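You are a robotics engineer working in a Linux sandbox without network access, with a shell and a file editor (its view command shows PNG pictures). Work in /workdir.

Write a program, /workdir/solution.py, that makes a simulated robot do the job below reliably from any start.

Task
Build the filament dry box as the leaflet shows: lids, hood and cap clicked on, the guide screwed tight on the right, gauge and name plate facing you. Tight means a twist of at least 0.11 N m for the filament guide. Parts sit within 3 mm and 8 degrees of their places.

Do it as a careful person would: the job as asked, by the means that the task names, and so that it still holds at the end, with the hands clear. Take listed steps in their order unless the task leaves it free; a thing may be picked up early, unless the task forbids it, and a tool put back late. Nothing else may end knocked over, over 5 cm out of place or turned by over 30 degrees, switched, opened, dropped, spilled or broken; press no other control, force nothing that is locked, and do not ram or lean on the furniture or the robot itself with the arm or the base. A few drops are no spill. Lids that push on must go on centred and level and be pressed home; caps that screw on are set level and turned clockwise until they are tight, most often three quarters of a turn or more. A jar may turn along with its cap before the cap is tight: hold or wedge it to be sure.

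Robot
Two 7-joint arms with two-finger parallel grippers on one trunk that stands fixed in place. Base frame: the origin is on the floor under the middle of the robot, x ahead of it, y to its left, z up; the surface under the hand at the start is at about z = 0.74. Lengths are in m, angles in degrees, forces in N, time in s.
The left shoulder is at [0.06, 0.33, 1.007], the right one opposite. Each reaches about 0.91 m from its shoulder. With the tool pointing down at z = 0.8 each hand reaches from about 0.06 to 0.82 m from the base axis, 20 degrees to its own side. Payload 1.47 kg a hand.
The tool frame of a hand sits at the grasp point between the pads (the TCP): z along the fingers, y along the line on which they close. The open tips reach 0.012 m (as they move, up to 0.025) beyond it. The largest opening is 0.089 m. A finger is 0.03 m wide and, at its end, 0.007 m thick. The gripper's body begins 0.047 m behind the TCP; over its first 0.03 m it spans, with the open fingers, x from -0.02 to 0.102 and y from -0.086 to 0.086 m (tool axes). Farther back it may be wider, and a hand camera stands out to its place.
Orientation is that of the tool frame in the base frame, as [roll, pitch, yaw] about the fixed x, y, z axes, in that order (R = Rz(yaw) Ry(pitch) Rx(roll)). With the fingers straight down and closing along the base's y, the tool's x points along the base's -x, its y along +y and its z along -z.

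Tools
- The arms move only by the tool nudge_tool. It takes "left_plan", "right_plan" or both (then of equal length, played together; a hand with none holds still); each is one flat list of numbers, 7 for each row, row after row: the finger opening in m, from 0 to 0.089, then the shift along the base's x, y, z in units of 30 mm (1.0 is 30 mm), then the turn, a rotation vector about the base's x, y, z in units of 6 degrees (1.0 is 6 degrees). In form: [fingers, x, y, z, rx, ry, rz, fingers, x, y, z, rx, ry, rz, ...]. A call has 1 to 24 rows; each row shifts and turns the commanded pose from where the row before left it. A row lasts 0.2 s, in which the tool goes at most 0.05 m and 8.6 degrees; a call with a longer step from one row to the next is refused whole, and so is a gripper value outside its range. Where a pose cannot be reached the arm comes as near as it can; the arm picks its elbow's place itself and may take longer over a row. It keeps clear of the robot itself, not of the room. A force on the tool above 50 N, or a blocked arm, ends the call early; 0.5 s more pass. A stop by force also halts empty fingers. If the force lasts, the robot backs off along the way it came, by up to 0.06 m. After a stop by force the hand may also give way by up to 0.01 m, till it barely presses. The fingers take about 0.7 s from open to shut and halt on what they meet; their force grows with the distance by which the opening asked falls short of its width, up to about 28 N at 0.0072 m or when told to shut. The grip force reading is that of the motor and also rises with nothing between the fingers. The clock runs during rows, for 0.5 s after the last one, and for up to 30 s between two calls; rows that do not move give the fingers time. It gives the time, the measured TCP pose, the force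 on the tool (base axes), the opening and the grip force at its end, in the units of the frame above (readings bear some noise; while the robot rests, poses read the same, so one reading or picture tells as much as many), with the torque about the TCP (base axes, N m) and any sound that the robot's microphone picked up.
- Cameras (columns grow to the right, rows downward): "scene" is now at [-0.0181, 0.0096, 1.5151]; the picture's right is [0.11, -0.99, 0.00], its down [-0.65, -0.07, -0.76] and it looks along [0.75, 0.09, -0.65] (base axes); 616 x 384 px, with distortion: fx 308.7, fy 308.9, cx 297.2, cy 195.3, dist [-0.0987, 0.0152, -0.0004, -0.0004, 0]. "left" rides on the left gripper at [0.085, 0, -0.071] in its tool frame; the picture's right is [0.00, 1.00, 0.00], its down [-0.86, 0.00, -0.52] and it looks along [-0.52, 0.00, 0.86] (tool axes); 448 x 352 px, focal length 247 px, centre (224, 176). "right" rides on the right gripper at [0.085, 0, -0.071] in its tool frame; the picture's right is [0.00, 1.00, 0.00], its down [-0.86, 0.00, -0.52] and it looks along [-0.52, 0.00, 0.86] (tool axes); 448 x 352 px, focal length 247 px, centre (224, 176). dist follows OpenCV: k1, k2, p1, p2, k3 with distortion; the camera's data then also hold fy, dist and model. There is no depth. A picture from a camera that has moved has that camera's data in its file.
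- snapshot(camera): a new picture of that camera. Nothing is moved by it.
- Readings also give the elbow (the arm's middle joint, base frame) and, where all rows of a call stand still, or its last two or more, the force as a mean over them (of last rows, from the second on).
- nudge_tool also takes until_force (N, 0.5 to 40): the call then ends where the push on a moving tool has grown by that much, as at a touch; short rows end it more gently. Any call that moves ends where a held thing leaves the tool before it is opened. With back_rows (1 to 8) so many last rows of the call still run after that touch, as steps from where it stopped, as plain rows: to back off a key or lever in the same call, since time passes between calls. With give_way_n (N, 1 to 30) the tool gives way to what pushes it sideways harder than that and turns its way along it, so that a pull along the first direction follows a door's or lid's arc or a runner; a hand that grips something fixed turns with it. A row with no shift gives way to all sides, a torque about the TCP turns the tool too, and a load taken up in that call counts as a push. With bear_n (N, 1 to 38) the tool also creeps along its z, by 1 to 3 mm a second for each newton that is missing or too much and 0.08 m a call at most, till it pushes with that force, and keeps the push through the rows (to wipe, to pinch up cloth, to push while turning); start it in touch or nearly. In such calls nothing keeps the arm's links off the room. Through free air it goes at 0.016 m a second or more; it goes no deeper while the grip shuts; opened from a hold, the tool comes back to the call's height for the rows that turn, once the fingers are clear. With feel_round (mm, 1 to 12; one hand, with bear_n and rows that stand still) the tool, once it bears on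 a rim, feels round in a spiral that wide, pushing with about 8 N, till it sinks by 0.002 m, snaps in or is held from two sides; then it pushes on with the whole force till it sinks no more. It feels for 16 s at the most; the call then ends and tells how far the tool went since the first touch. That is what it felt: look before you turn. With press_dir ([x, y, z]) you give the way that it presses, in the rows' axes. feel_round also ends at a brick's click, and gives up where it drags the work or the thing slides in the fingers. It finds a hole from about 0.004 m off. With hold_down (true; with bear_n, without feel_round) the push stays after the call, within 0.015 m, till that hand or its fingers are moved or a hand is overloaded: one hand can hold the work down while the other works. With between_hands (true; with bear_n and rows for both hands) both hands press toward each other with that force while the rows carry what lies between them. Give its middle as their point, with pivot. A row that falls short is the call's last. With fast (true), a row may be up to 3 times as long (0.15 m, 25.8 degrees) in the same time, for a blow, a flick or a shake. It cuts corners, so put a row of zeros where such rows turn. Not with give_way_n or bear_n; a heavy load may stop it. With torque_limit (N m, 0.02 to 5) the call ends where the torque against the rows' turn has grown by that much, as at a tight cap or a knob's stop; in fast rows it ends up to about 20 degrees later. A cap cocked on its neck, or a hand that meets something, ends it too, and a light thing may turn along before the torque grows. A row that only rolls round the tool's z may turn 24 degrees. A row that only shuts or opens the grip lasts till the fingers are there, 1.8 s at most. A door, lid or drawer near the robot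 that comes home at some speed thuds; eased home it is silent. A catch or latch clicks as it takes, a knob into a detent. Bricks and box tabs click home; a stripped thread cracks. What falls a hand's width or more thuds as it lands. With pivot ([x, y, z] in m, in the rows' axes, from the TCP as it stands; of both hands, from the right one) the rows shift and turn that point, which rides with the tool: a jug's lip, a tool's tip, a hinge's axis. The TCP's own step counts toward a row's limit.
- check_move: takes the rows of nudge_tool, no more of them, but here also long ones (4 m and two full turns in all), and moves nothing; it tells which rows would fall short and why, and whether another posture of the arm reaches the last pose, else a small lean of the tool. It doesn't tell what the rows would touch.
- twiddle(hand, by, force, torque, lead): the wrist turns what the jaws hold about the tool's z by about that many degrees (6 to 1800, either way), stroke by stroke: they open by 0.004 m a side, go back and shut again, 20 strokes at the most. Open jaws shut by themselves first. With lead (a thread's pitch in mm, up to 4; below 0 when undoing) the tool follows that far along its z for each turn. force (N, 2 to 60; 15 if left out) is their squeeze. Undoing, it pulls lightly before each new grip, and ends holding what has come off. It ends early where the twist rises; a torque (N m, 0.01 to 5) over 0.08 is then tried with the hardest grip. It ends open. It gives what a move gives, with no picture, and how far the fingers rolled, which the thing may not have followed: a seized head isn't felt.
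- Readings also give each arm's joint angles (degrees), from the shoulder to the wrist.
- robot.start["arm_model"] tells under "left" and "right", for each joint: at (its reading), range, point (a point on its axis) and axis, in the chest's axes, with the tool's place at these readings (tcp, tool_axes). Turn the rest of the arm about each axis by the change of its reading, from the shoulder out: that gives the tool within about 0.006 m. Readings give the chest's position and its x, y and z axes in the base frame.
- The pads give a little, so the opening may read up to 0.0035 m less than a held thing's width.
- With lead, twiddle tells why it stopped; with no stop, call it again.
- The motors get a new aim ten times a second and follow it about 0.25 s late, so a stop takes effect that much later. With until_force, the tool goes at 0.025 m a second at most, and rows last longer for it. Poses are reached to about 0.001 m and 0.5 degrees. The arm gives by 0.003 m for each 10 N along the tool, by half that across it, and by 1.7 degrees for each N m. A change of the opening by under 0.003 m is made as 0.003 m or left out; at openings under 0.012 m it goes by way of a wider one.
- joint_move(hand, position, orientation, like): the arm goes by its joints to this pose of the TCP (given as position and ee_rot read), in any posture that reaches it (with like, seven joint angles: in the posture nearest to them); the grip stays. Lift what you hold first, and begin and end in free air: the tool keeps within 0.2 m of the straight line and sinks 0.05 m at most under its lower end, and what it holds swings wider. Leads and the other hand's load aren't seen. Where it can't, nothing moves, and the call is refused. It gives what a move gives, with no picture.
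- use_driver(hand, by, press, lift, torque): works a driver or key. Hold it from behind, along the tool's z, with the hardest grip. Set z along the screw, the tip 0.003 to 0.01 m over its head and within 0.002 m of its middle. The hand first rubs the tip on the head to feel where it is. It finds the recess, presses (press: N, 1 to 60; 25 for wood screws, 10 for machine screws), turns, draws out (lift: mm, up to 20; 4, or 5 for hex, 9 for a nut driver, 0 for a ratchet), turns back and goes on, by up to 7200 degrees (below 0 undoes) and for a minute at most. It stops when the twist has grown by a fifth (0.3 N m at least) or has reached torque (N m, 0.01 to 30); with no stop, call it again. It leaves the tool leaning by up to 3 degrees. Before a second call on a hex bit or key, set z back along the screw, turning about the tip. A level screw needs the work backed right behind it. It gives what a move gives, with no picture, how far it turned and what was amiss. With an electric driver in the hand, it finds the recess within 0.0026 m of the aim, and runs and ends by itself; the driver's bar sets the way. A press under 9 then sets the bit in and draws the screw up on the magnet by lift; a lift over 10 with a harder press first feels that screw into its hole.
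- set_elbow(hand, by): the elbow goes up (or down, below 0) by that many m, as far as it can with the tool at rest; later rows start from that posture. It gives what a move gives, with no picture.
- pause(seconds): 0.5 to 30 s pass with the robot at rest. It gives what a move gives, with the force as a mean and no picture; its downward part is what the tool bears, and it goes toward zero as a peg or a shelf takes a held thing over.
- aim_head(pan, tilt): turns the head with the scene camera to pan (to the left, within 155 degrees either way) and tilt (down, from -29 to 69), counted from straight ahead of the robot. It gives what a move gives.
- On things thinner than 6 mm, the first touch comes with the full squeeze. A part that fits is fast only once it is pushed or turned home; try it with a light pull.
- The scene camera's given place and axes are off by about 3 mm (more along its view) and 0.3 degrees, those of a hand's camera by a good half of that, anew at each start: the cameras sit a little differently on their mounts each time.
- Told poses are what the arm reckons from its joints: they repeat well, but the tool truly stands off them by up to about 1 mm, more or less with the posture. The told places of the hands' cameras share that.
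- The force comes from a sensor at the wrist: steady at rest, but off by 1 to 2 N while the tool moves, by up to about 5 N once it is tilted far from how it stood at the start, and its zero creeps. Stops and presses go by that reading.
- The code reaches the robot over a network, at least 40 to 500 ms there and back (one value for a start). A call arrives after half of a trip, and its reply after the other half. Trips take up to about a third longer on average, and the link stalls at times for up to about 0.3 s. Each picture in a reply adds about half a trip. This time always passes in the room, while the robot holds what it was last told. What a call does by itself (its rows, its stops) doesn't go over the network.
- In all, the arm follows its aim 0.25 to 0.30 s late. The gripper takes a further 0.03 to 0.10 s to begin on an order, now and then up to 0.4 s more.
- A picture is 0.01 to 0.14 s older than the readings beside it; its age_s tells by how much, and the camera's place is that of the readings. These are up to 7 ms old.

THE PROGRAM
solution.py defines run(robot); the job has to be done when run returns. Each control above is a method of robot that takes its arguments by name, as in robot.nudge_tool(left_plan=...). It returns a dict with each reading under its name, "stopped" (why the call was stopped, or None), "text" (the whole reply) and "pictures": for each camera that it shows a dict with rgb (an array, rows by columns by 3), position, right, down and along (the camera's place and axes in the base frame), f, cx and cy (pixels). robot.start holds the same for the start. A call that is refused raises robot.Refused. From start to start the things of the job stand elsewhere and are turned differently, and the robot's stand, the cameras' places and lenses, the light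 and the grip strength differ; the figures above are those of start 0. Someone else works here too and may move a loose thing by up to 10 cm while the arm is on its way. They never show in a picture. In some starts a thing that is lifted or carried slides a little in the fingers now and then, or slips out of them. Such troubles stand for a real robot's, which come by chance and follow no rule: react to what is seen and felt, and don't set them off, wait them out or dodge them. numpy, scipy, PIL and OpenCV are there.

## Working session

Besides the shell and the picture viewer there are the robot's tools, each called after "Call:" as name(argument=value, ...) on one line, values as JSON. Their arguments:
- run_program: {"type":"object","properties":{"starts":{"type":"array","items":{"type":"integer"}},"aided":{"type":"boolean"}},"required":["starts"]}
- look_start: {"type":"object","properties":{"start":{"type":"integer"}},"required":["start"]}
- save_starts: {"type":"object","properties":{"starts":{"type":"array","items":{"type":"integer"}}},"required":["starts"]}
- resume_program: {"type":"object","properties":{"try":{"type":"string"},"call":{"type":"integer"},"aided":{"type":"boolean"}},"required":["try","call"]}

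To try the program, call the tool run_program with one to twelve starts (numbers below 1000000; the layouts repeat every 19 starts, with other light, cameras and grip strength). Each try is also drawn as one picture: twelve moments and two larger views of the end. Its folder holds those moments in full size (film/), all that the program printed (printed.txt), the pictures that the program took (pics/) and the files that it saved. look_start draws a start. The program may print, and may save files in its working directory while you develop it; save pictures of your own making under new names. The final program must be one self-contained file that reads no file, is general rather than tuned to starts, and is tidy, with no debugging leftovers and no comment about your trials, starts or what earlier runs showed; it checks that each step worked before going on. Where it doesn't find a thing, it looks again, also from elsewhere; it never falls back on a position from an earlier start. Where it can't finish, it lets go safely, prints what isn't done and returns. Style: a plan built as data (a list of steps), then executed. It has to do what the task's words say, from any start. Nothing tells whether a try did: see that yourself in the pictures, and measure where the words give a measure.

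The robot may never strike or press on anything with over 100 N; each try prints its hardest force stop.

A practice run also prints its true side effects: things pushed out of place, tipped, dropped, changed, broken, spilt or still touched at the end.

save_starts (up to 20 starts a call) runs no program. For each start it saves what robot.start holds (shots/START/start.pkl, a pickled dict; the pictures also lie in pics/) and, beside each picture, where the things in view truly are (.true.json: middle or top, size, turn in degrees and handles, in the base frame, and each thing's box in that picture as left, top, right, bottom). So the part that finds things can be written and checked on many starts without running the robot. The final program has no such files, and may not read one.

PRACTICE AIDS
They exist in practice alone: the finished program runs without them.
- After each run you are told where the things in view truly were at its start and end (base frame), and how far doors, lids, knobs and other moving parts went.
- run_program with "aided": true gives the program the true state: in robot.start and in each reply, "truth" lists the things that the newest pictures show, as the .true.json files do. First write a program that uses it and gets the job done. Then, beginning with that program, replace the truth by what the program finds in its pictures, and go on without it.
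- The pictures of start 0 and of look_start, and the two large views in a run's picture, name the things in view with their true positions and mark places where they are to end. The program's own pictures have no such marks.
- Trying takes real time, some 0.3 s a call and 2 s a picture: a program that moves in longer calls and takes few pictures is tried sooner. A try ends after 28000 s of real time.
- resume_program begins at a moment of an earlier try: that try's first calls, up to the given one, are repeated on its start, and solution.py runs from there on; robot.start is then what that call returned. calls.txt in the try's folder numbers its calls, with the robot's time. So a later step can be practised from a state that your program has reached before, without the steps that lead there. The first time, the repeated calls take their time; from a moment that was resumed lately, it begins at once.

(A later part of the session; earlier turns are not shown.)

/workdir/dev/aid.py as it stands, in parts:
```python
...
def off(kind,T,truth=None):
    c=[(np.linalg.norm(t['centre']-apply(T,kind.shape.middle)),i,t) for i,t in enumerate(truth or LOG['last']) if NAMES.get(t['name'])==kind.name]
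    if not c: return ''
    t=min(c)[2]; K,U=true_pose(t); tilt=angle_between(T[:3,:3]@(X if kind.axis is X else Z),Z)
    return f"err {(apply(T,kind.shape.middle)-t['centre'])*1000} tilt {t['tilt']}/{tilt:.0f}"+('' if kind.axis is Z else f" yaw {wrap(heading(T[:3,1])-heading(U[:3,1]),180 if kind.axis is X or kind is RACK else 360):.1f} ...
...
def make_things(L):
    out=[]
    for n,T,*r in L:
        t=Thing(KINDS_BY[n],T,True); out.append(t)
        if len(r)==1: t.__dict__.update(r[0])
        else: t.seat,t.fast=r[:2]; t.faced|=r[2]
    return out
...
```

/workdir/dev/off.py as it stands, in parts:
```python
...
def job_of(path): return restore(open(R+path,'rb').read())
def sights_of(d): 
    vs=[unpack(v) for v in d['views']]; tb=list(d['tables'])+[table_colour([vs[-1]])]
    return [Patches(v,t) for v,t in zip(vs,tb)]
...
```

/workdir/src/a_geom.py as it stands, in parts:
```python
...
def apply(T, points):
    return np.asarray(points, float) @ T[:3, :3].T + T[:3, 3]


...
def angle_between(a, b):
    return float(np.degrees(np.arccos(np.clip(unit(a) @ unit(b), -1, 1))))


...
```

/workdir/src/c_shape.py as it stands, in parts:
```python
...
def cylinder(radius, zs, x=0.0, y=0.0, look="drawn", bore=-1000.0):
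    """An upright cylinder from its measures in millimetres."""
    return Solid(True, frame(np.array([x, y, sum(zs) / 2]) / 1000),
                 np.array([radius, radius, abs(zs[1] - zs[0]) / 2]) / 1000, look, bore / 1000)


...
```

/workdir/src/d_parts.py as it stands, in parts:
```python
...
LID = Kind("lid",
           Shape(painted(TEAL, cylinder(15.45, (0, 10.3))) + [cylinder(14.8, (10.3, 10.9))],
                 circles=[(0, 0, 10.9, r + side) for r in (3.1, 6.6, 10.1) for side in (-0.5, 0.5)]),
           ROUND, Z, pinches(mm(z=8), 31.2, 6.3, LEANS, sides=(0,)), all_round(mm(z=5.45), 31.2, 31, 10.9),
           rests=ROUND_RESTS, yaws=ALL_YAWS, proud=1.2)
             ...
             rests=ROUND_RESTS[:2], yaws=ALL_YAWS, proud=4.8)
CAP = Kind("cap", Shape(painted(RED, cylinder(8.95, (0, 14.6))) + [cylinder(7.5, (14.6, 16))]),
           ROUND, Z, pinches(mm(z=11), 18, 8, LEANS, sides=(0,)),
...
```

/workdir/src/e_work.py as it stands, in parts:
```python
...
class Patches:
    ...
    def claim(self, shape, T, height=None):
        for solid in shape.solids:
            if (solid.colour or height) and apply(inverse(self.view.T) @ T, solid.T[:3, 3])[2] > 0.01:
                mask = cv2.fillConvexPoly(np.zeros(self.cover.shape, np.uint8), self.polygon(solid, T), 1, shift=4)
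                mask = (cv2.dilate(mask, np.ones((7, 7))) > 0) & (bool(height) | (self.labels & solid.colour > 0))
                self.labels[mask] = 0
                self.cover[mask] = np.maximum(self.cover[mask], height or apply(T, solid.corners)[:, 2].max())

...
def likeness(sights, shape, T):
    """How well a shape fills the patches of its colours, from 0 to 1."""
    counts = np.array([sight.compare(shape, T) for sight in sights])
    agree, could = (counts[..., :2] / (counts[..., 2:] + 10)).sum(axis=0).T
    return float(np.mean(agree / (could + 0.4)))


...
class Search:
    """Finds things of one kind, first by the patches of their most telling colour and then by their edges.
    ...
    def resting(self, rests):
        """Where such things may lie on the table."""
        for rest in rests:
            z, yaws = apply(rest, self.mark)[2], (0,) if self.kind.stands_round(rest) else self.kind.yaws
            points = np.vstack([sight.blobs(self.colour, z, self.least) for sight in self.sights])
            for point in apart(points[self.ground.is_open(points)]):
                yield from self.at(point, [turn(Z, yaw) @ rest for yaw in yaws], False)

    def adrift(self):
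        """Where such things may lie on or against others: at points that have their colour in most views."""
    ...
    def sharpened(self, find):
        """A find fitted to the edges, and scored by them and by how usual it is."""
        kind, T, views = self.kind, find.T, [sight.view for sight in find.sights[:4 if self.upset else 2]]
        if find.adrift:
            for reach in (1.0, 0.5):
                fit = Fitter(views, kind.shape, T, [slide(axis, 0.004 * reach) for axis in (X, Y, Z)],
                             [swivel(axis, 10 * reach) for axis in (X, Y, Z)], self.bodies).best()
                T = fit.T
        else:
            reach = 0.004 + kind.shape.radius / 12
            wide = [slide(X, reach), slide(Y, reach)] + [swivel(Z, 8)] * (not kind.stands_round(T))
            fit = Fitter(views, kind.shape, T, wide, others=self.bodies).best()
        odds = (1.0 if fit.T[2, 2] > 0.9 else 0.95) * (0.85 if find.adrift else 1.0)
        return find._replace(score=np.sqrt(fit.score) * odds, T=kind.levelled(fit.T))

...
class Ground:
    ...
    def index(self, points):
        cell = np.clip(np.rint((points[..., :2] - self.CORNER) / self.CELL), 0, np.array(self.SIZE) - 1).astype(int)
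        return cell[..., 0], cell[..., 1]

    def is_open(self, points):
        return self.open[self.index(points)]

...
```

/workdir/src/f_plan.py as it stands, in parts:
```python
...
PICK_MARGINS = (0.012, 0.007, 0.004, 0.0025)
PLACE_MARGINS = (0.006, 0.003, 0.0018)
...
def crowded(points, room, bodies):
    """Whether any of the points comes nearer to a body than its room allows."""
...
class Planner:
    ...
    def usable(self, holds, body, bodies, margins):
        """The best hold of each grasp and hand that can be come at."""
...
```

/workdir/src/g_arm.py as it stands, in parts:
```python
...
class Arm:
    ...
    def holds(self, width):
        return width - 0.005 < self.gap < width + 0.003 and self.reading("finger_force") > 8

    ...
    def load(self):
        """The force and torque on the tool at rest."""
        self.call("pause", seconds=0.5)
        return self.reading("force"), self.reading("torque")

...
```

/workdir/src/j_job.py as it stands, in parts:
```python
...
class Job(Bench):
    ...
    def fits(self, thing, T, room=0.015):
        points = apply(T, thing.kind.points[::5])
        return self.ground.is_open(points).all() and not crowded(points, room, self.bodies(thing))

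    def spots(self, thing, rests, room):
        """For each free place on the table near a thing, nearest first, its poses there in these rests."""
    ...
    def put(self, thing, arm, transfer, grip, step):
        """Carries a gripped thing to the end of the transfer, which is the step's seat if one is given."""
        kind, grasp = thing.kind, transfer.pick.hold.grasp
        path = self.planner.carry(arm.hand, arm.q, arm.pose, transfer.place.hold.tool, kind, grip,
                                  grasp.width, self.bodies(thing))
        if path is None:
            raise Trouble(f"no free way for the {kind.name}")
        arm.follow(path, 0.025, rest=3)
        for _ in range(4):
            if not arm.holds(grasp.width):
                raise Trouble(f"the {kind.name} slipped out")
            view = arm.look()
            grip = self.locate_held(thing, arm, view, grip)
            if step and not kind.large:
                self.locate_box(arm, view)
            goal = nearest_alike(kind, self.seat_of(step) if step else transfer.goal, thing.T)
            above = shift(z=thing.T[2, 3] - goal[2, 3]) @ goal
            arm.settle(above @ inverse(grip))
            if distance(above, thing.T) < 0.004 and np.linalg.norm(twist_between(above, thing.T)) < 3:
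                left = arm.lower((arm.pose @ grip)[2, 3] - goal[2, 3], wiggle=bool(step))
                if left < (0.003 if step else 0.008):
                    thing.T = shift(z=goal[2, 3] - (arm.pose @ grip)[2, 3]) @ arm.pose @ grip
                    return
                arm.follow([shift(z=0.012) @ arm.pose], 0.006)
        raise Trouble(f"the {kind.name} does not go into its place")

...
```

```bash
cd /workdir; cat src/e_view.py; cat dev/off.py; cat src/c_shape.py
```

```text
# ---------------------------------------------------------------- pictures

class View:
    """A picture, its camera's frame (right, down, along) and what blocks its sight."""

    def __init__(self, picture):
        self.T = frame(picture["position"], np.array([picture["right"], picture["down"], picture["along"]]).T)
        self.blockers = []
        self.rgb = cv2.GaussianBlur(np.asarray(picture["rgb"], np.float32), (0, 0), 0.6)
        self.K = np.array([[picture["f"], 0, picture["cx"] - 0.5],
                           [0, picture.get("fy", picture["f"]), picture["cy"] - 0.5], [0, 0, 1]])
        self.dist = np.array(picture.get("dist", np.zeros(5)), float)

    def moved(self, T, blockers=()):
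        view = copy.copy(self)
        view.T, view.blockers = T, list(blockers)
        return view

    @property
    def eye(self):
        return self.T[:3, 3]

    def project(self, points):
        c = apply(inverse(self.T), np.atleast_2d(points))
        n = c[:, :2] / np.maximum(c[:, 2:], 1e-3)
        r2 = np.minimum((n ** 2).sum(axis=1, keepdims=True), 3.0)
        return n * (1 + self.dist[0] * r2 + self.dist[1] * r2 ** 2) * np.diag(self.K)[:2] + self.K[:2, 2]

    def on_level(self, pixels, z):
        """Where the rays through these pixels meet the level z."""
        n = cv2.undistortPoints(np.array(pixels, float).reshape(-1, 1, 2), self.K, self.dist)[:, 0]
        rays = np.c_[n, np.ones(len(n))] @ self.T[:3, :3].T
        return self.eye + rays * (z - self.eye[2]) / np.minimum(rays[:, 2:], -1e-3)

    def shows(self, points, others=(), border=3):
        """Which points are inside the picture and not behind a hand or one of `others`."""
        points = np.atleast_2d(points)
        uv = self.project(points)
        seen = ((uv >= border) & (uv < np.array(self.rgb.shape[1::-1]) - 1 - border)).all(axis=1)
        for shape, T in self.blockers:
            seen &= ~shape.hides(T, self.eye, points, 0.0012)
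        for shape, T in others:
            seen &= ~shape.hides(T, self.eye, points, 0.0002)
        return seen

    def colours(self, uv, image=None):
        image = self.rgb if image is None else image
        uv = np.asarray(uv, np.float32)
        flat = uv.reshape(-1, uv.shape[-2], 2)
        values = cv2.remap(image, flat[..., 0], flat[..., 1], cv2.INTER_LINEAR, borderMode=cv2.BORDER_REPLICATE)
        return values.reshape(uv.shape[:-1] + image.shape[2:])


class Outline:
    """The edges of a shape that a view can see, in the shape's own frame."""

    def __init__(self, view, shape, T, others):
        depth = np.linalg.norm(apply(T, shape.middle) - view.eye)
        points, along = shape.edges(T, view.eye, 2.5 * depth / view.K[0, 0])
        whole = np.ones(len(points), bool) if shape.clear else ~shape.hides(T, view.eye, points, -0.0002)
        keep = whole & view.shows(points, others)
        self.view, self.share = view, keep.sum() / max(whole.sum(), 1)
        self.points, self.along = apply(inverse(T), points[keep]), along[keep] @ T[:3, :3]


class Profile:
    """The contrast found across each edge point of an outline at one pose."""

    TICK = 0.5

    def __init__(self, outline, T, span):
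        self.view = view = outline.view
        self.points = apply(T, outline.points)
        self.offsets = np.arange(-span, span + self.TICK / 2, self.TICK)
        self.uv = view.project(self.points)
        tangent = unit(view.project(apply(T, outline.points + 1e-4 * outline.along)) - self.uv)
        self.normal = tangent[:, ::-1] * [1, -1]
        across = self.uv[:, None] + self.normal[:, None] * np.r_[-span - 0.5, self.offsets, span + 0.5][:, None]
        colour = sum(view.colours(across + k * tangent[:, None]) for k in (-1, 0, 1)) / 3
        level = ndimage.uniform_filter1d(colour.mean(axis=2), 13, axis=1)[:, 1:-1]
        self.contrast = np.linalg.norm(colour[:, 2:] - colour[:, :-2], axis=2) / (level + 25)
        self.merit = self.contrast ** 2 / (self.contrast ** 2 + 0.08 ** 2)

    def slopes(self, moves):
        """Pixels across the edge for one unit of each move."""
        return np.stack([((self.view.project(apply(m(0.01), self.points)) - self.uv) * self.normal).sum(axis=1) * 100
                         for m in moves], axis=1)

    def nearest_edge(self, width):
        """Offset of the likeliest edge across each point, and its weight."""
        c = self.contrast
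        peak = (c[:, 1:-1] >= c[:, :-2]) & (c[:, 1:-1] > c[:, 2:])
        score = peak * np.sqrt(c[:, 1:-1]) * np.exp(-0.5 * (self.offsets[1:-1] / width) ** 2)
        rows, k = np.arange(len(c)), score.argmax(axis=1) + 1
        a, b, d = c[rows, k - 1], c[rows, k], c[rows, k + 1]
        offset = self.offsets[k] + self.TICK * np.clip(0.5 * (a - d) / np.minimum(a - 2 * b + d, -1e-9), -0.5, 0.5)
        return offset, self.merit[rows, k] * (score.max(axis=1) > 0)


def slide(axis, reach):
    """A freedom of a fit: a shift along an axis, of about `reach` metres."""
    return lambda centre: lambda u: frame(np.asarray(axis) * reach * u)


def swivel(axis, reach):
    """A freedom of a fit: a turn about an axis through the thing, of about `reach` degrees."""
    return lambda centre: lambda u: about(centre, axis, reach * u)


Fit = collections.namedtuple("Fit", "T score share")


class Fitter:
    """Moves a shape within its freedoms until its edges lie on those of the views.

    Only the `wide` freedoms are searched; the `narrow` ones just take up what is left.
    """

    def __init__(self, views, shape, T, wide, narrow=(), others=()):
        self.views, self.shape, self.start, self.others, self.wide = views, shape, T, others, len(wide)
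        self.moves = [freedom(apply(T, shape.middle)) for freedom in (*wide, *narrow)]

    def pose(self, amounts):
        return functools.reduce(lambda T, pair: pair[0](pair[1]) @ T, zip(self.moves, amounts), self.start)

    def outlines(self, amounts):
        found = [Outline(view, self.shape, self.pose(amounts), self.others) for view in self.views]
        return [outline for outline in found if len(outline.points) >= 8]

    def peaks(self, outlines, amounts, scale, count):
        """The best few places on a grid round `amounts`."""
        profiles = [Profile(outline, self.pose(amounts), 9 + int(20 * scale ** 2)) for outline in outlines]
        slopes = np.vstack([p.slopes(self.moves[:self.wide]) for p in profiles])
        ticks = int(min(15, 2500 ** (1 / self.wide))) | 1
        grid = scale * np.array(list(itertools.product(np.linspace(-1, 1, ticks), repeat=self.wide)))
        coarse = scale * np.sqrt((slopes ** 2).mean(axis=0)).max() / (ticks - 1) / Profile.TICK
        merit = ndimage.gaussian_filter1d(np.vstack([p.merit for p in profiles]), max(0.7 * coarse, 0.5), axis=1)
        some = np.arange(0, len(merit), 1 + len(merit) // 500)
        index = np.rint(grid @ slopes[some].T / Profile.TICK + merit.shape[1] // 2).astype(int)
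        score = merit[some, np.clip(index, 0, merit.shape[1] - 1)].mean(axis=1)
        top = ndimage.maximum_filter(score.reshape([ticks] * self.wide), 3).ravel() == score
        return [amounts + np.pad(grid[k], (0, len(amounts) - self.wide)) for k in np.argsort(-score * top)[:count]]

    def polish(self, outlines, amounts):
        for width in (2.0, 1.3, 1.0, 0.8):
            profiles = [Profile(outline, self.pose(amounts), 5) for outline in outlines]
            offset, weight = np.hstack([p.nearest_edge(width) for p in profiles])
            slopes, step = np.vstack([p.slopes(self.moves) for p in profiles]), 0 * amounts
            for _ in range(4):
                w = weight / (1 + ((offset - slopes @ step) / (0.7 * width)) ** 2) ** 2
                step = np.linalg.solve(slopes.T @ (slopes * w[:, None]) + 4 * np.eye(len(step)),
                                       slopes.T @ (w * offset) - 4 * amounts)
            amounts = amounts + step
        offset, weight = np.hstack([Profile(o, self.pose(amounts), 3).nearest_edge(1.0) for o in outlines])
        return float(np.mean(weight * np.exp(-offset ** 2))), amounts

    def best(self):
        """The pose, the share of its edges that found contrast, and the share in sight."""
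        none = np.zeros(len(self.moves))
        first, found = self.outlines(none), []
        for rough in [none] + (self.peaks(first, none, 1.0, 2) if first else []):
            outlines = first if rough is none else self.outlines(rough)
            if outlines:
                starts = [none] * (rough is none) + self.peaks(outlines, rough, 0.3, 2)
                found += [self.polish(outlines, amounts) for amounts in starts]
        amounts = max(found, key=lambda f: f[0] * (1 - 0.03 * f[1] @ f[1]), default=(0, none))[1]
        outlines = self.outlines(amounts)
        if not outlines:
            return Fit(self.start, 0.0, 0.0)
        score, amounts = self.polish(outlines, amounts)
        return Fit(self.pose(amounts), score, max(outline.share for outline in outlines))
exec(open('/workdir/dev/lib.py').read())
_ov=overlay
exec(open('/workdir/dev/aid.py').read())
import os; os.makedirs('/tmp/w',exist_ok=True); os.chdir('/tmp/w'); R='/workdir/runs/'
def job_of(path): return restore(open(R+path,'rb').read())
def sights_of(d): 
    vs=[unpack(v) for v in d['views']]; tb=list(d['tables'])+[table_colour([vs[-1]])]
    return [Patches(v,t) for v,t in zip(vs,tb)]
def restock(path):
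    d=pickle.load(open(R+path,'rb')); job=restore(open(sorted(glob.glob(R+path.split('/')[0]+'/state_*'))[0],'rb').read())
    job.things=make_things(d['things']); LOG['all']=[d['truth']]; LOG['n']=int(path[-7:-4]); job.take_stock(sights_of(d)); return job

# ---------------------------------------------------------------- solids

BARE, DARK, GREY, WHITE, RED, ORANGE, YELLOW, GREEN, TEAL, BLUE = (1 << bit for bit in range(10))


class Solid:
    """A box, or a cylinder or tube along its z, with its place in the owner's frame (metres).

    It looks "drawn" (its edges show), "plain" (they do not) or "glass" (it hides nothing either).
    """

    def __init__(self, is_round, T, half, look="drawn", bore=-1.0):
        self.is_round, self.T, self.half, self.look, self.bore = is_round, T, np.array(half, float), look, bore
        self.back = inverse(T)
        rims = np.vstack([circle(0, 0, z, half[0], half[0] / 3)[:, :3] for z in (-half[2], half[2])])
        self.corners = apply(T, rims if is_round else self.half * list(itertools.product((-1, 1), repeat=3)))
        self.colour = self.tints = 0

    def placed(self, T):
        solid = Solid(self.is_round, T @ self.T, self.half, self.look, self.bore)
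        solid.colour, solid.tints = self.colour, self.tints
        return solid

    def clearance(self, points):
        p = np.abs(apply(self.back, points))
        if self.is_round:
            r = np.hypot(p[..., 0], p[..., 1])
            d = np.stack([np.maximum(r - self.half[0], self.bore - r), p[..., 2] - self.half[2]], axis=-1)
        else:
            d = p - self.half
        return np.linalg.norm(np.maximum(d, 0), axis=-1) + np.minimum(d.max(axis=-1), 0)

    def hides(self, eye, points, grow):
        """Whether the line of sight to each point runs through the solid."""
        o, half = apply(self.back, eye), self.half + grow
        d = apply(self.back, points) - o
        d = np.where(np.abs(d) < 1e-9, 1e-9, d)
        a, b = (-half - o) / d, (half - o) / d
        near, far = np.minimum(a, b).max(axis=1), np.maximum(a, b).min(axis=1)
        if self.is_round:
            dd, od = (d[:, :2] ** 2).sum(axis=1), d[:, :2] @ o[:2]
            root = np.sqrt(np.maximum(od ** 2 - dd * (o[:2] @ o[:2] - half[0] ** 2), 0))
            near, far = np.maximum(near, (-od - root) / dd), np.minimum(far, (-od + root) / dd)
        return np.minimum(far, 1.0) > np.maximum(near, 0.0)

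    def edges(self, eye, step):
        """Points on the edges and outline, with their directions."""
        r, _, h = self.half
        if self.is_round:
            e = apply(self.back, eye)
            runs = [circle(0, 0, z, radius, step) for z in (-h, h) for radius in (r, self.bore) if radius > 0]
            spread = np.arccos(min(1.0, r / max(np.hypot(e[0], e[1]), 1e-9)))
            for a in np.arctan2(e[1], e[0]) + np.array([-spread, spread]):
                runs.append(line((r * np.cos(a), r * np.sin(a), -h), (r * np.cos(a), r * np.sin(a), h), step))
        else:
            corners = self.half * list(itertools.product((-1, 1), repeat=3))
            runs = [line(a, b, step) for a, b in itertools.combinations(corners, 2) if (a != b).sum() == 1]
        runs = np.vstack(runs)
        return np.hstack([apply(self.T, runs[:, :3]), runs[:, 3:] @ self.T[:3, :3].T])

    def surface(self, step):
        """Points spread over the surface."""
        ticks = [np.linspace(-h, h, int(np.ceil(2 * h / step)) + 1) for h in self.half]
        p = np.array(list(itertools.product(*ticks)))
        p = p[(np.abs(p) >= self.half - 1e-9).any(axis=1)]
        if self.is_round:
            p[:, :2] = unit(p[:, :2]) * np.abs(p[:, :2]).max(axis=1, keepdims=True)
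        return apply(self.T, p)


def line(a, b, step):
    a, b = np.asarray(a, float), np.asarray(b, float)
    n = max(1, int(np.linalg.norm(b - a) / step))
    return np.hstack([a + (b - a) * ((np.arange(n) + 0.5) / n)[:, None], np.tile(unit(b - a), (n, 1))])


def circle(x, y, z, r, step):
    a = np.linspace(0, 2 * np.pi, max(12, int(2 * np.pi * r / step)), endpoint=False)
    return np.c_[x + r * np.cos(a), y + r * np.sin(a), z + 0 * a, -np.sin(a), np.cos(a), 0 * a]


def box(xs, ys, zs, look="drawn"):
    """A box from its extents in millimetres."""
    spans = np.array([xs, ys, zs], float) / 1000
    return Solid(False, frame(spans.mean(axis=1)), np.abs(spans[:, 1] - spans[:, 0]) / 2, look)


def cylinder(radius, zs, x=0.0, y=0.0, look="drawn", bore=-1000.0):
    """An upright cylinder from its measures in millimetres."""
    return Solid(True, frame(np.array([x, y, sum(zs) / 2]) / 1000),
                 np.array([radius, radius, abs(zs[1] - zs[0]) / 2]) / 1000, look, bore / 1000)


def drum(radius, xs, bore=-1000.0):
    """A cylinder that lies along x."""
    return cylinder(radius, xs, bore=bore).placed(turn(Y, 90))


def painted(colour, *solids, or_else=0):
    """Gives solids the colour by which they are found, and others that they may show as well."""
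    for solid in solids:
        solid.colour, solid.tints = colour, colour | or_else
    return list(solids)


def rectangle(x, y, half_x, half_y, z):
    corners = [(x + a * half_x, y + b * half_y, z) for a, b in ((-1, -1), (1, -1), (1, 1), (-1, 1))]
    return list(zip(corners, corners[1:] + corners[:1]))


def walls(x, y, outer, inner, zs, look):
    """The four walls between two rectangles, given by their half sizes."""
    return [wall for s in (-1, 1) for wall in (
        box((x + s * inner[0], x + s * outer[0]), (y - outer[1], y + outer[1]), zs, look),
        box((x - outer[0], x + outer[0]), (y + s * inner[1], y + s * outer[1]), zs, look))]


class Shape:
    """Solids, and further lines (two ends) and level circles (x, y, z, radius) in millimetres."""

    def __init__(self, solids, lines=(), circles=(), clear=False):
        self.solids, self.clear, self.berth = solids, clear, 0.0
        self.coloured = [s for s in solids if s.colour]
        self.colours = {s.colour: s.tints for s in self.coloured}
        self.lines = np.array(lines, float) / 1000
        self.circles = np.array(circles, float) / 1000
        self.corners = np.vstack([s.corners for s in solids])
        self.low, self.high = self.corners.min(axis=0), self.corners.max(axis=0)
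        self.middle = (self.low + self.high) / 2
        self.radius = np.linalg.norm(self.corners - self.middle, axis=1).max()

    def with_berth(self, berth):
        """The same shape, to be passed with so much more room."""
        shape = copy.copy(self)
        shape.berth, shape.radius = berth, self.radius + berth
        return shape

    def clearance(self, T, points):
        local = apply(inverse(T), points)
        return np.min([s.clearance(local) for s in self.solids], axis=0) - self.berth

    def hides(self, T, eye, points, grow):
        back = inverse(T)
        eye, points = apply(back, eye), apply(back, points)
        return np.any([s.hides(eye, points, grow) for s in self.solids if s.look != "glass"], axis=0)

    def edges(self, T, eye, step):
        local_eye = apply(inverse(T), eye)
        runs = [s.edges(local_eye, step) for s in self.solids if s.look == "drawn"]
        runs += [line(a, b, step) for a, b in self.lines] + [circle(*c, step) for c in self.circles]
        runs = np.vstack(runs)
        return apply(T, runs[:, :3]), runs[:, 3:] @ T[:3, :3].T

    def surface(self, step):
        return np.vstack([s.surface(step) for s in self.solids])
```

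```bash
cd /workdir; cat > /tmp/g1.py <<'E'
exec(open('/workdir/dev/off.py').read())
ims=[]
fs=sorted(glob.glob(R+'025_*/state_03[0-9].pkl'))+sorted(glob.glob(R+'026*/state_04*.pkl'))
for f in fs:
    d=pickle.loads(zlib.decompress(open(f,'rb').read())); g=d['ground']
    im=np.dstack([g['table']*100,g['open']*200,(g['top']>0)*255]).astype(np.uint8)
    for n,T,*r in d['things']:
        c=np.rint((T[:2,3]-[0.2,-1])/0.01).astype(int); im[c[0],c[1]]=255
    xs=[0.2+0.01*np.flatnonzero(g['table'][:,j])[0] for j in (60,100,140) if g['table'][:,j].any()]
    print(f[-28:],np.round(xs,2).tolist(), 'min part x',min(T[0,3] for n,T,*r in d['things']).round(3))
    ims.append(cv2.resize(im[::-1,::-1],None,fx=2,fy=2,interpolation=0))
while len(ims)%4: ims.append(ims[0]*0)
cv2.imwrite('/tmp/s.png',np.vstack([np.hstack(ims[i:i+4]) for i in range(0,len(ims),4)]))
E
python3 /tmp/g1.py; python3 - <<'E'
import json,glob
for s in (0,3,13):
    t=json.load(open(glob.glob(f'/workdir/shots/{s}/pics/*scene.true.json')[0]))
    L=t if isinstance(t,list) else t.get('things',t)
    print([ (x['name'],x.get('centre') or x.get('top'),x.get('size')) for x in L if 'table' in x['name'] or 'bench' in x['name'] or 'leaf' in x['name']])
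E
```

```text
ns/025_start57/state_030.pkl [0.39, 0.39, 0.39] min part x 0.468
ns/025_start58/state_030.pkl [0.54, 0.54, 0.54] min part x 0.596
ns/025_start60/state_030.pkl [0.48, 0.48, 0.49] min part x 0.55
ns/025_start62/state_030.pkl [0.39, 0.39, 0.39] min part x 0.428
ns/025_start64/state_030.pkl [0.39, 0.39, 0.39] min part x 0.44
ns/025_start65/state_030.pkl [0.4, 0.4, 0.4] min part x 0.445
ns/025_start66/state_030.pkl [0.4, 0.4, 0.4] min part x 0.469
ns/025_start67/state_030.pkl [0.44, 0.44, 0.44] min part x 0.519
ns/025_start68/state_030.pkl [0.44, 0.44, 0.44] min part x 0.501
ns/025_start69/state_030.pkl [0.45, 0.45, 0.45] min part x 0.499
ns/025_start70/state_030.pkl [0.44, 0.44, 0.44] min part x 0.502
ns/025_start71/state_030.pkl [0.45, 0.45, 0.45] min part x 0.474
ns/026_start70/state_042.pkl [0.44, 0.44, 0.44] min part x 0.504
[]
[]
[]
```

View /tmp/s.png

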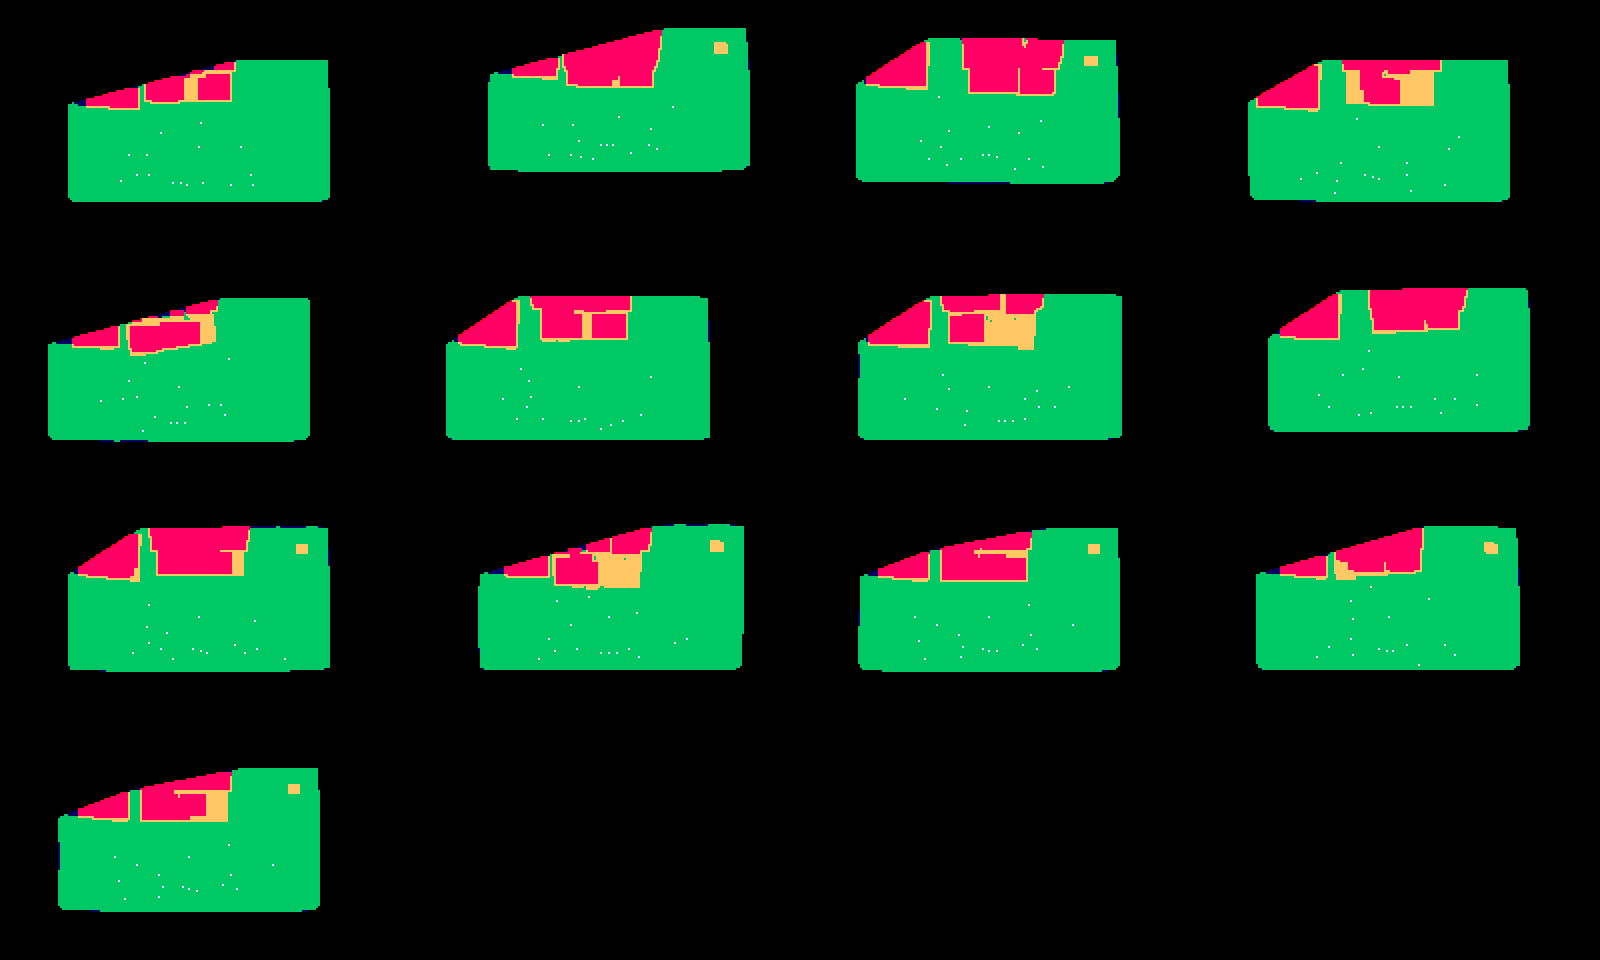

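```bash
cd /workdir; grep -h 'down left' runs/02[4-6]_*/log.txt | awk '{print int($NF+10.5)-10}' | sort -n | uniq -c | tr '\n' ';'; echo; cat /tmp/t1.py; cat > /tmp/g2.py <<'E'
exec(open('/workdir/dev/off.py').read())
job=job_of('026_start70/state_042.pkl')
th=[t for t in job.things if t.kind is LID][0]; kind=LID; P=job.planner
goal=sum(itertools.islice(job.spots(th,[LID.rests[2]],0.08),1),[])[0]; print(goal[:3,3])
bodies=job.bodies(th)
picks,places=P.holds(kind,[th.T,goal],kind.grasps+kind.spare)
ix=lambda h:h.hand[0]+str([x is h.grasp for x in kind.grasps+kind.spare].index(True))
print(len(kind.grasps),len(kind.spare))
print('picks',[ix(h) for h in P.usable(picks,(kind.shape,th.T),bodies,PICK_MARGINS)])
print('places all',sorted({ix(h) for h in places}))
print('places',[ix(h) for h in P.usable(places,(kind.shape,goal),bodies,PLACE_MARGINS)])
for poses in itertools.islice(job.spots(th,kind.rests[:2],0.05),0,18,3):
    H=P.holds(kind,poses,kind.grasps+kind.spare)
    print(poses[0][:2,3],'up',sorted({ix(h) for h in H[0]}),'side',sorted({ix(h) for hh in H[1:] for h in hh}))
E
python3 /tmp/g2.py
```

```text
      1 -3;      6 0;
exec(open('/workdir/dev/off.py').read())
save_state=lambda j:None
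rng=np.random.default_rng(int(sys.argv[1]))
for kind in (GAUGE,PLATE,SPOOL,SPOOL,CAP):
    step=[s for s in PLAN if s.kind is kind][0]
    L=[l for l in open(R+sys.argv[2]+'/log.txt') if l.startswith('== place '+kind.name)][0]; n=int(L.split()[-4])
    rests=kind.rests[1:] or kind.rests
    if kind in MARKED: rests=rests+[rests[0]@turn(Z,180),kind.rests[0]@about(kind.shape.middle,Y,180)]
    for rest in rests:
        job=job_of(f'{sys.argv[2]}/state_{n:03d}.pkl'); th=[t for t in job.things if t.kind is kind and t.seat is None][0]
        while True:
            T=shift(rng.uniform(.5,.75),rng.uniform(-.3,.3))@turn(Z,rng.uniform(0,360))@rest
            if job.fits(th,T,0.035): break
        th.T=T; print('--',kind.name,'up',T[2,:3],th.centre*1000)
        for i in range(6):
            goal=job.seat_of(step); tr=job.plan(th,goal,job.bodies(th))
            if not tr or tr.goal is goal: break
            th.T=tr.goal
[0.6 0.5 0.8]
7 32
picks ['l0', 'l1', 'l2', 'l3', 'l8', 'l11', 'l6', 'l4', 'l5', 'l12', 'l9', 'l7']
places all ['l19', 'l20', 'l21', 'l22', 'l23', 'l24', 'l35', 'l37']
places ['l20', 'l23', 'l21', 'l24', 'l22', 'l19', 'l35', 'l37']
[0.6 0.4] up ['l13', 'l14', 'l15', 'l16', 'l17', 'l18', 'l25', 'l26', 'l27', 'l28', 'l29', 'l30', 'l31', 'l32', 'l33', 'l34', 'l35', 'l36', 'l37', 'l38'] side ['l13', 'l14', 'l15', 'l16', 'l17', 'l18', 'l25', 'l26', 'l27', 'l28', 'l29', 'l30', 'l31', 'l32', 'l33', 'l34', 'l35', 'l36', 'l37', 'l38']
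[0.6 0.5] up ['l13', 'l14', 'l15', 'l16', 'l17', 'l18', 'l25', 'l26', 'l27', 'l28', 'l29', 'l30', 'l31', 'l32', 'l33', 'l34'] side ['l13', 'l14', 'l15', 'l16', 'l17', 'l18', 'l25', 'l26', 'l27', 'l28', 'l29', 'l30', 'l31', 'l32', 'l33', 'l34']
[0.5 0.5] up ['l13', 'l14', 'l15', 'l16', 'l17', 'l18', 'l25', 'l26', 'l27', 'l28', 'l29', 'l30', 'l31', 'l32', 'l33', 'l34', 'l35', 'l36', 'l37', 'l38'] side ['l13', 'l14', 'l15', 'l16', 'l17', 'l18', 'l25', 'l26', 'l27', 'l28', 'l29', 'l30', 'l31', 'l32', 'l33', 'l34', 'l35', 'l36', 'l37', 'l38']
[0.5 0.3] up ['l13', 'l14', 'l15', 'l16', 'l17', 'l18', 'l25', 'l26', 'l27', 'l28', 'l29', 'l30', 'l31', 'l32', 'l33', 'l34', 'l35', 'l36', 'l37', 'l38', 'r15', 'r16', 'r25', 'r30', 'r31', 'r32', 'r33', 'r34'] side ['l13', 'l14', 'l15', 'l16', 'l17', 'l18', 'l25', 'l26', 'l27', 'l28', 'l29', 'l30', 'l31', 'l32', 'l33', 'l34', 'l35', 'l36', 'l37', 'l38', 'r14', 'r15', 'r16', 'r17', 'r25', 'r26', 'r29', 'r30', 'r31', 'r32', 'r33', 'r34']
[0.5 0.5] up ['l0', 'l1', 'l10', 'l11', 'l12', 'l2', 'l3', 'l31', 'l33', 'l4', 'l5', 'l6', 'l7', 'l8', 'l9', 'r31', 'r33'] side ['l13', 'l14', 'l15', 'l16', 'l17', 'l18', 'l25', 'l26', 'l27', 'l28', 'l29', 'l30', 'l31', 'l32', 'l33', 'l34', 'l35', 'l36', 'l37', 'l38']
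[0.6 0.6] up ['l0', 'l1', 'l10', 'l11', 'l12', 'l2', 'l3', 'l31', 'l33', 'l4', 'l5', 'l6', 'l7', 'l8', 'l9'] side ['l13', 'l14', 'l15', 'l16', 'l17', 'l18', 'l25', 'l26', 'l27', 'l28', 'l29', 'l30', 'l31', 'l32', 'l33', 'l34', 'l35', 'l36', 'l37', 'l38']
```

```bash
cd /workdir; python3 - <<'E'
import re
def sub(f,a,b):
    s=open(f).read(); assert s.count(a)==1,(f,a,s.count(a)); open(f,'w').write(s.replace(a,b))
sub('src/j_job.py','''        points = apply(T, thing.kind.points[::5])
        return self.ground.is_open(points).all() and not crowded(points, room, self.bodies(thing))''',
'''        """Whether a thing has room in this pose, well away from the table's edge."""
        points = apply(T, thing.kind.points[::5])
        round_about = apply(T, thing.kind.shape.middle) + 0.06 * np.array([X, -X, Y, -Y])
        return self.ground.is_open(np.vstack([points, round_about])).all() and not crowded(points, room, self.bodies(thing))''')
sub('src/j_job.py','''                if left < (0.003 if step else 0.008):''','''                if -0.0032 < left < 0.008 if not step else left < 0.003:''')
sub('src/d_parts.py','''circles=[(0, 0, 10.9, r + side) for r in (3.1, 6.6, 10.1) for side in (-0.5, 0.5)]),''','''circles=[(0, 0, 0, 12.2)] + [(0, 0, 10.9, r + side) for r in (3.1, 6.6, 10.1) for side in (-0.5, 0.5)]),''')
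sub('src/d_parts.py','''+ [cylinder(7.5, (14.6, 16))]),''','''+ [cylinder(7.5, (14.6, 16))], circles=[(0, 0, 0, 5.2)]),''')
sub('src/e_work.py','''odds = (1.0 if fit.T[2, 2] > 0.9 else 0.95) * (0.85 if find.adrift else 1.0)''','''odds = (0.95 + 0.05 * fit.T[2, 2]) * (0.85 if find.adrift else 1.0)''')
E
cat dev/build.sh dev/lib.py | head -40; dev/build.sh dev/none.py; cat > /tmp/g3.py <<'E'
exec(open('/workdir/dev/off.py').read())
for f in sorted(glob.glob(R+'026*/exam_0[4-9]*.pkl')):
    d=pickle.load(open(f,'rb')); job=job_of('026_start70/state_042.pkl'); job.things=make_things(d['things']); th=job.things[d['i']]
    S=sights_of(d)
    for s in S:
        for o in job.things:
            if o is not th: s.claim(*o.body)
    se=Search(S,th.kind,job.ground,job.bodies(th),True)
    rough=sorted(list(se.resting(th.kind.rests))+list(se.adrift()),key=lambda f:-f.score)[:8]
    F=[se.sharpened(r) for r in rough]
    print(th.kind.name,[(int(angle_between(x.T[:3,2],Z)),'A'*x.adrift,round(x.score*likeness(x.sights,th.kind.shape,x.T),2)) for x in F])
E
python3 /tmp/g3.py; python3 dev/sheet.py runs/026_start70/exam_{042,059,075,092,126}*.jpg -o /tmp/s.png -c 1 -s 1
```

```text
#!/bin/bash
cd /workdir
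if [ -n "$1" ]; then cat src/*.py dev/world.py dev/aid.py "$@" > solution.py; else cat src/*.py > solution.py; fi
python3 -m py_compile solution.py && wc -l solution.py
import glob,pickle,json,sys,time
sys.path.insert(0,'/workdir/dev')
for _f in sorted(glob.glob('/workdir/src/*.py')): exec(compile(open(_f).read(),_f,'exec'))
from sheet import sheet
from cam import start,truth
np.set_printoptions(precision=2,suppress=True,linewidth=170)
def bright(im,g=0.6): return (255*(np.clip(im,0,255)/255.)**g).astype(np.uint8)
def tool_of(r,h): return frame(r[h+'_position'],Rotation.from_euler('xyz',r[h+'_ee_rot'],degrees=True).as_matrix())
def overlay(view,items,zoom=4,pad=12,others=(),g=0.6,size=None):
    pts=[]
    for shape,T in items:
        o=Outline(view,shape,T,others)
        if len(o.points): pts.append(view.project(apply(T,o.points)))
    uv=np.vstack(pts) if pts else np.array([[0,0],[447,351]])
    a=np.maximum(uv.min(0)-pad,0).astype(int); b=np.minimum(uv.max(0)+pad,view.rgb.shape[1::-1]).astype(int)
    if size: zoom=size/max(b-a)
    im=cv2.resize(bright(view.rgb[a[1]:b[1],a[0]:b[0],::-1],g),None,fx=zoom,fy=zoom,interpolation=cv2.INTER_CUBIC)
    for u in (uv-a+0.5)*zoom-0.5: cv2.circle(im,(int(u[0]*16),int(u[1]*16)),14,(255,0,255),-1,cv2.LINE_AA,4)
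    return im
def calib_dims(build,p0,obs,free=None,sig=1.5,rounds=(2,1.5,1,1,0.8,0.8),verbose=True):
    """obs: list of [view,T,freedoms,others(,arg)]; fits dims p (mm) and each pose."""
    names=list(p0); p=dict(p0); free=free or names
    tot=[np.zeros(len(o[2])) for o in obs]; T0=[o[1] for o in obs]
    for width in rounds:
        nd=len(free); N=nd+sum(len(o[2]) for o in obs); H=np.zeros((N,N)); g=np.zeros(N); k=nd; stats=[]
        for i,o in enumerate(obs):
            v,T,fr,oth=o[:4]; arg=o[4:]; sh=build(p,*arg); moves=[f(apply(T0[i],sh.middle)) for f in fr]
            T=T0[i]
            for m,u in zip(moves,tot[i]): T=m(u)@T
            o[1]=T
            O=Outline(v,sh,T,oth); idx=list(range(nd))+list(range(k,k+len(fr)))
            H[range(k,k+len(fr)),range(k,k+len(fr))]+=4; g[k:k+len(fr)]-=4*tot[i]; k+=len(fr)
            if len(O.points)<8: continue
            L=Profile(O,T,5); A=sh.edges(T,v.eye,2.5*np.linalg.norm(apply(T,sh.middle)-v.eye)/v.K[0,0])[0]; L.keep=~sh.hides(T,v.eye,A,-.0002)&v.shows(A,oth)
            off,w=L.nearest_edge(width); w=w/(1+(off/(0.7*width))**2)**2
            step=2.5*np.linalg.norm(apply(T,sh.middle)-v.eye)/v.K[0,0]; cols=[]
2064 solution.py
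lid [(173, 'A', np.float64(0.46)), (179, '', np.float64(0.53)), (1, 'A', np.float64(0.62)), (0, '', np.float64(0.71)), (178, 'A', np.float64(0.46)), (178, 'A', np.float64(0.46)), (89, '', np.float64(0.28)), (89, '', np.float64(0.27))]
cap [(176, 'A', np.float64(0.46)), (3, 'A', np.float64(0.51)), (3, 'A', np.float64(0.52)), (176, 'A', np.float64(0.46)), (0, '', np.float64(0.58)), (179, '', np.float64(0.48)), (89, '', np.float64(0.44)), (89, '', np.float64(0.47))]
pot [(0, '', np.float64(0.65)), (0, 'A', np.float64(0.56)), (0, 'A', np.float64(0.56)), (0, 'A', np.float64(0.56)), (0, 'A', np.float64(0.56)), (137, 'A', np.float64(0.08)), (137, 'A', np.float64(0.09)), (126, 'A', np.float64(0.19))]
guide [(1, 'A', np.float64(0.5)), (0, '', np.float64(0.59)), (89, '', np.float64(0.36)), (89, '', np.float64(0.35)), (67, 'A', np.float64(0.3)), (82, 'A', np.float64(0.28)), (82, 'A', np.float64(0.28))]
```

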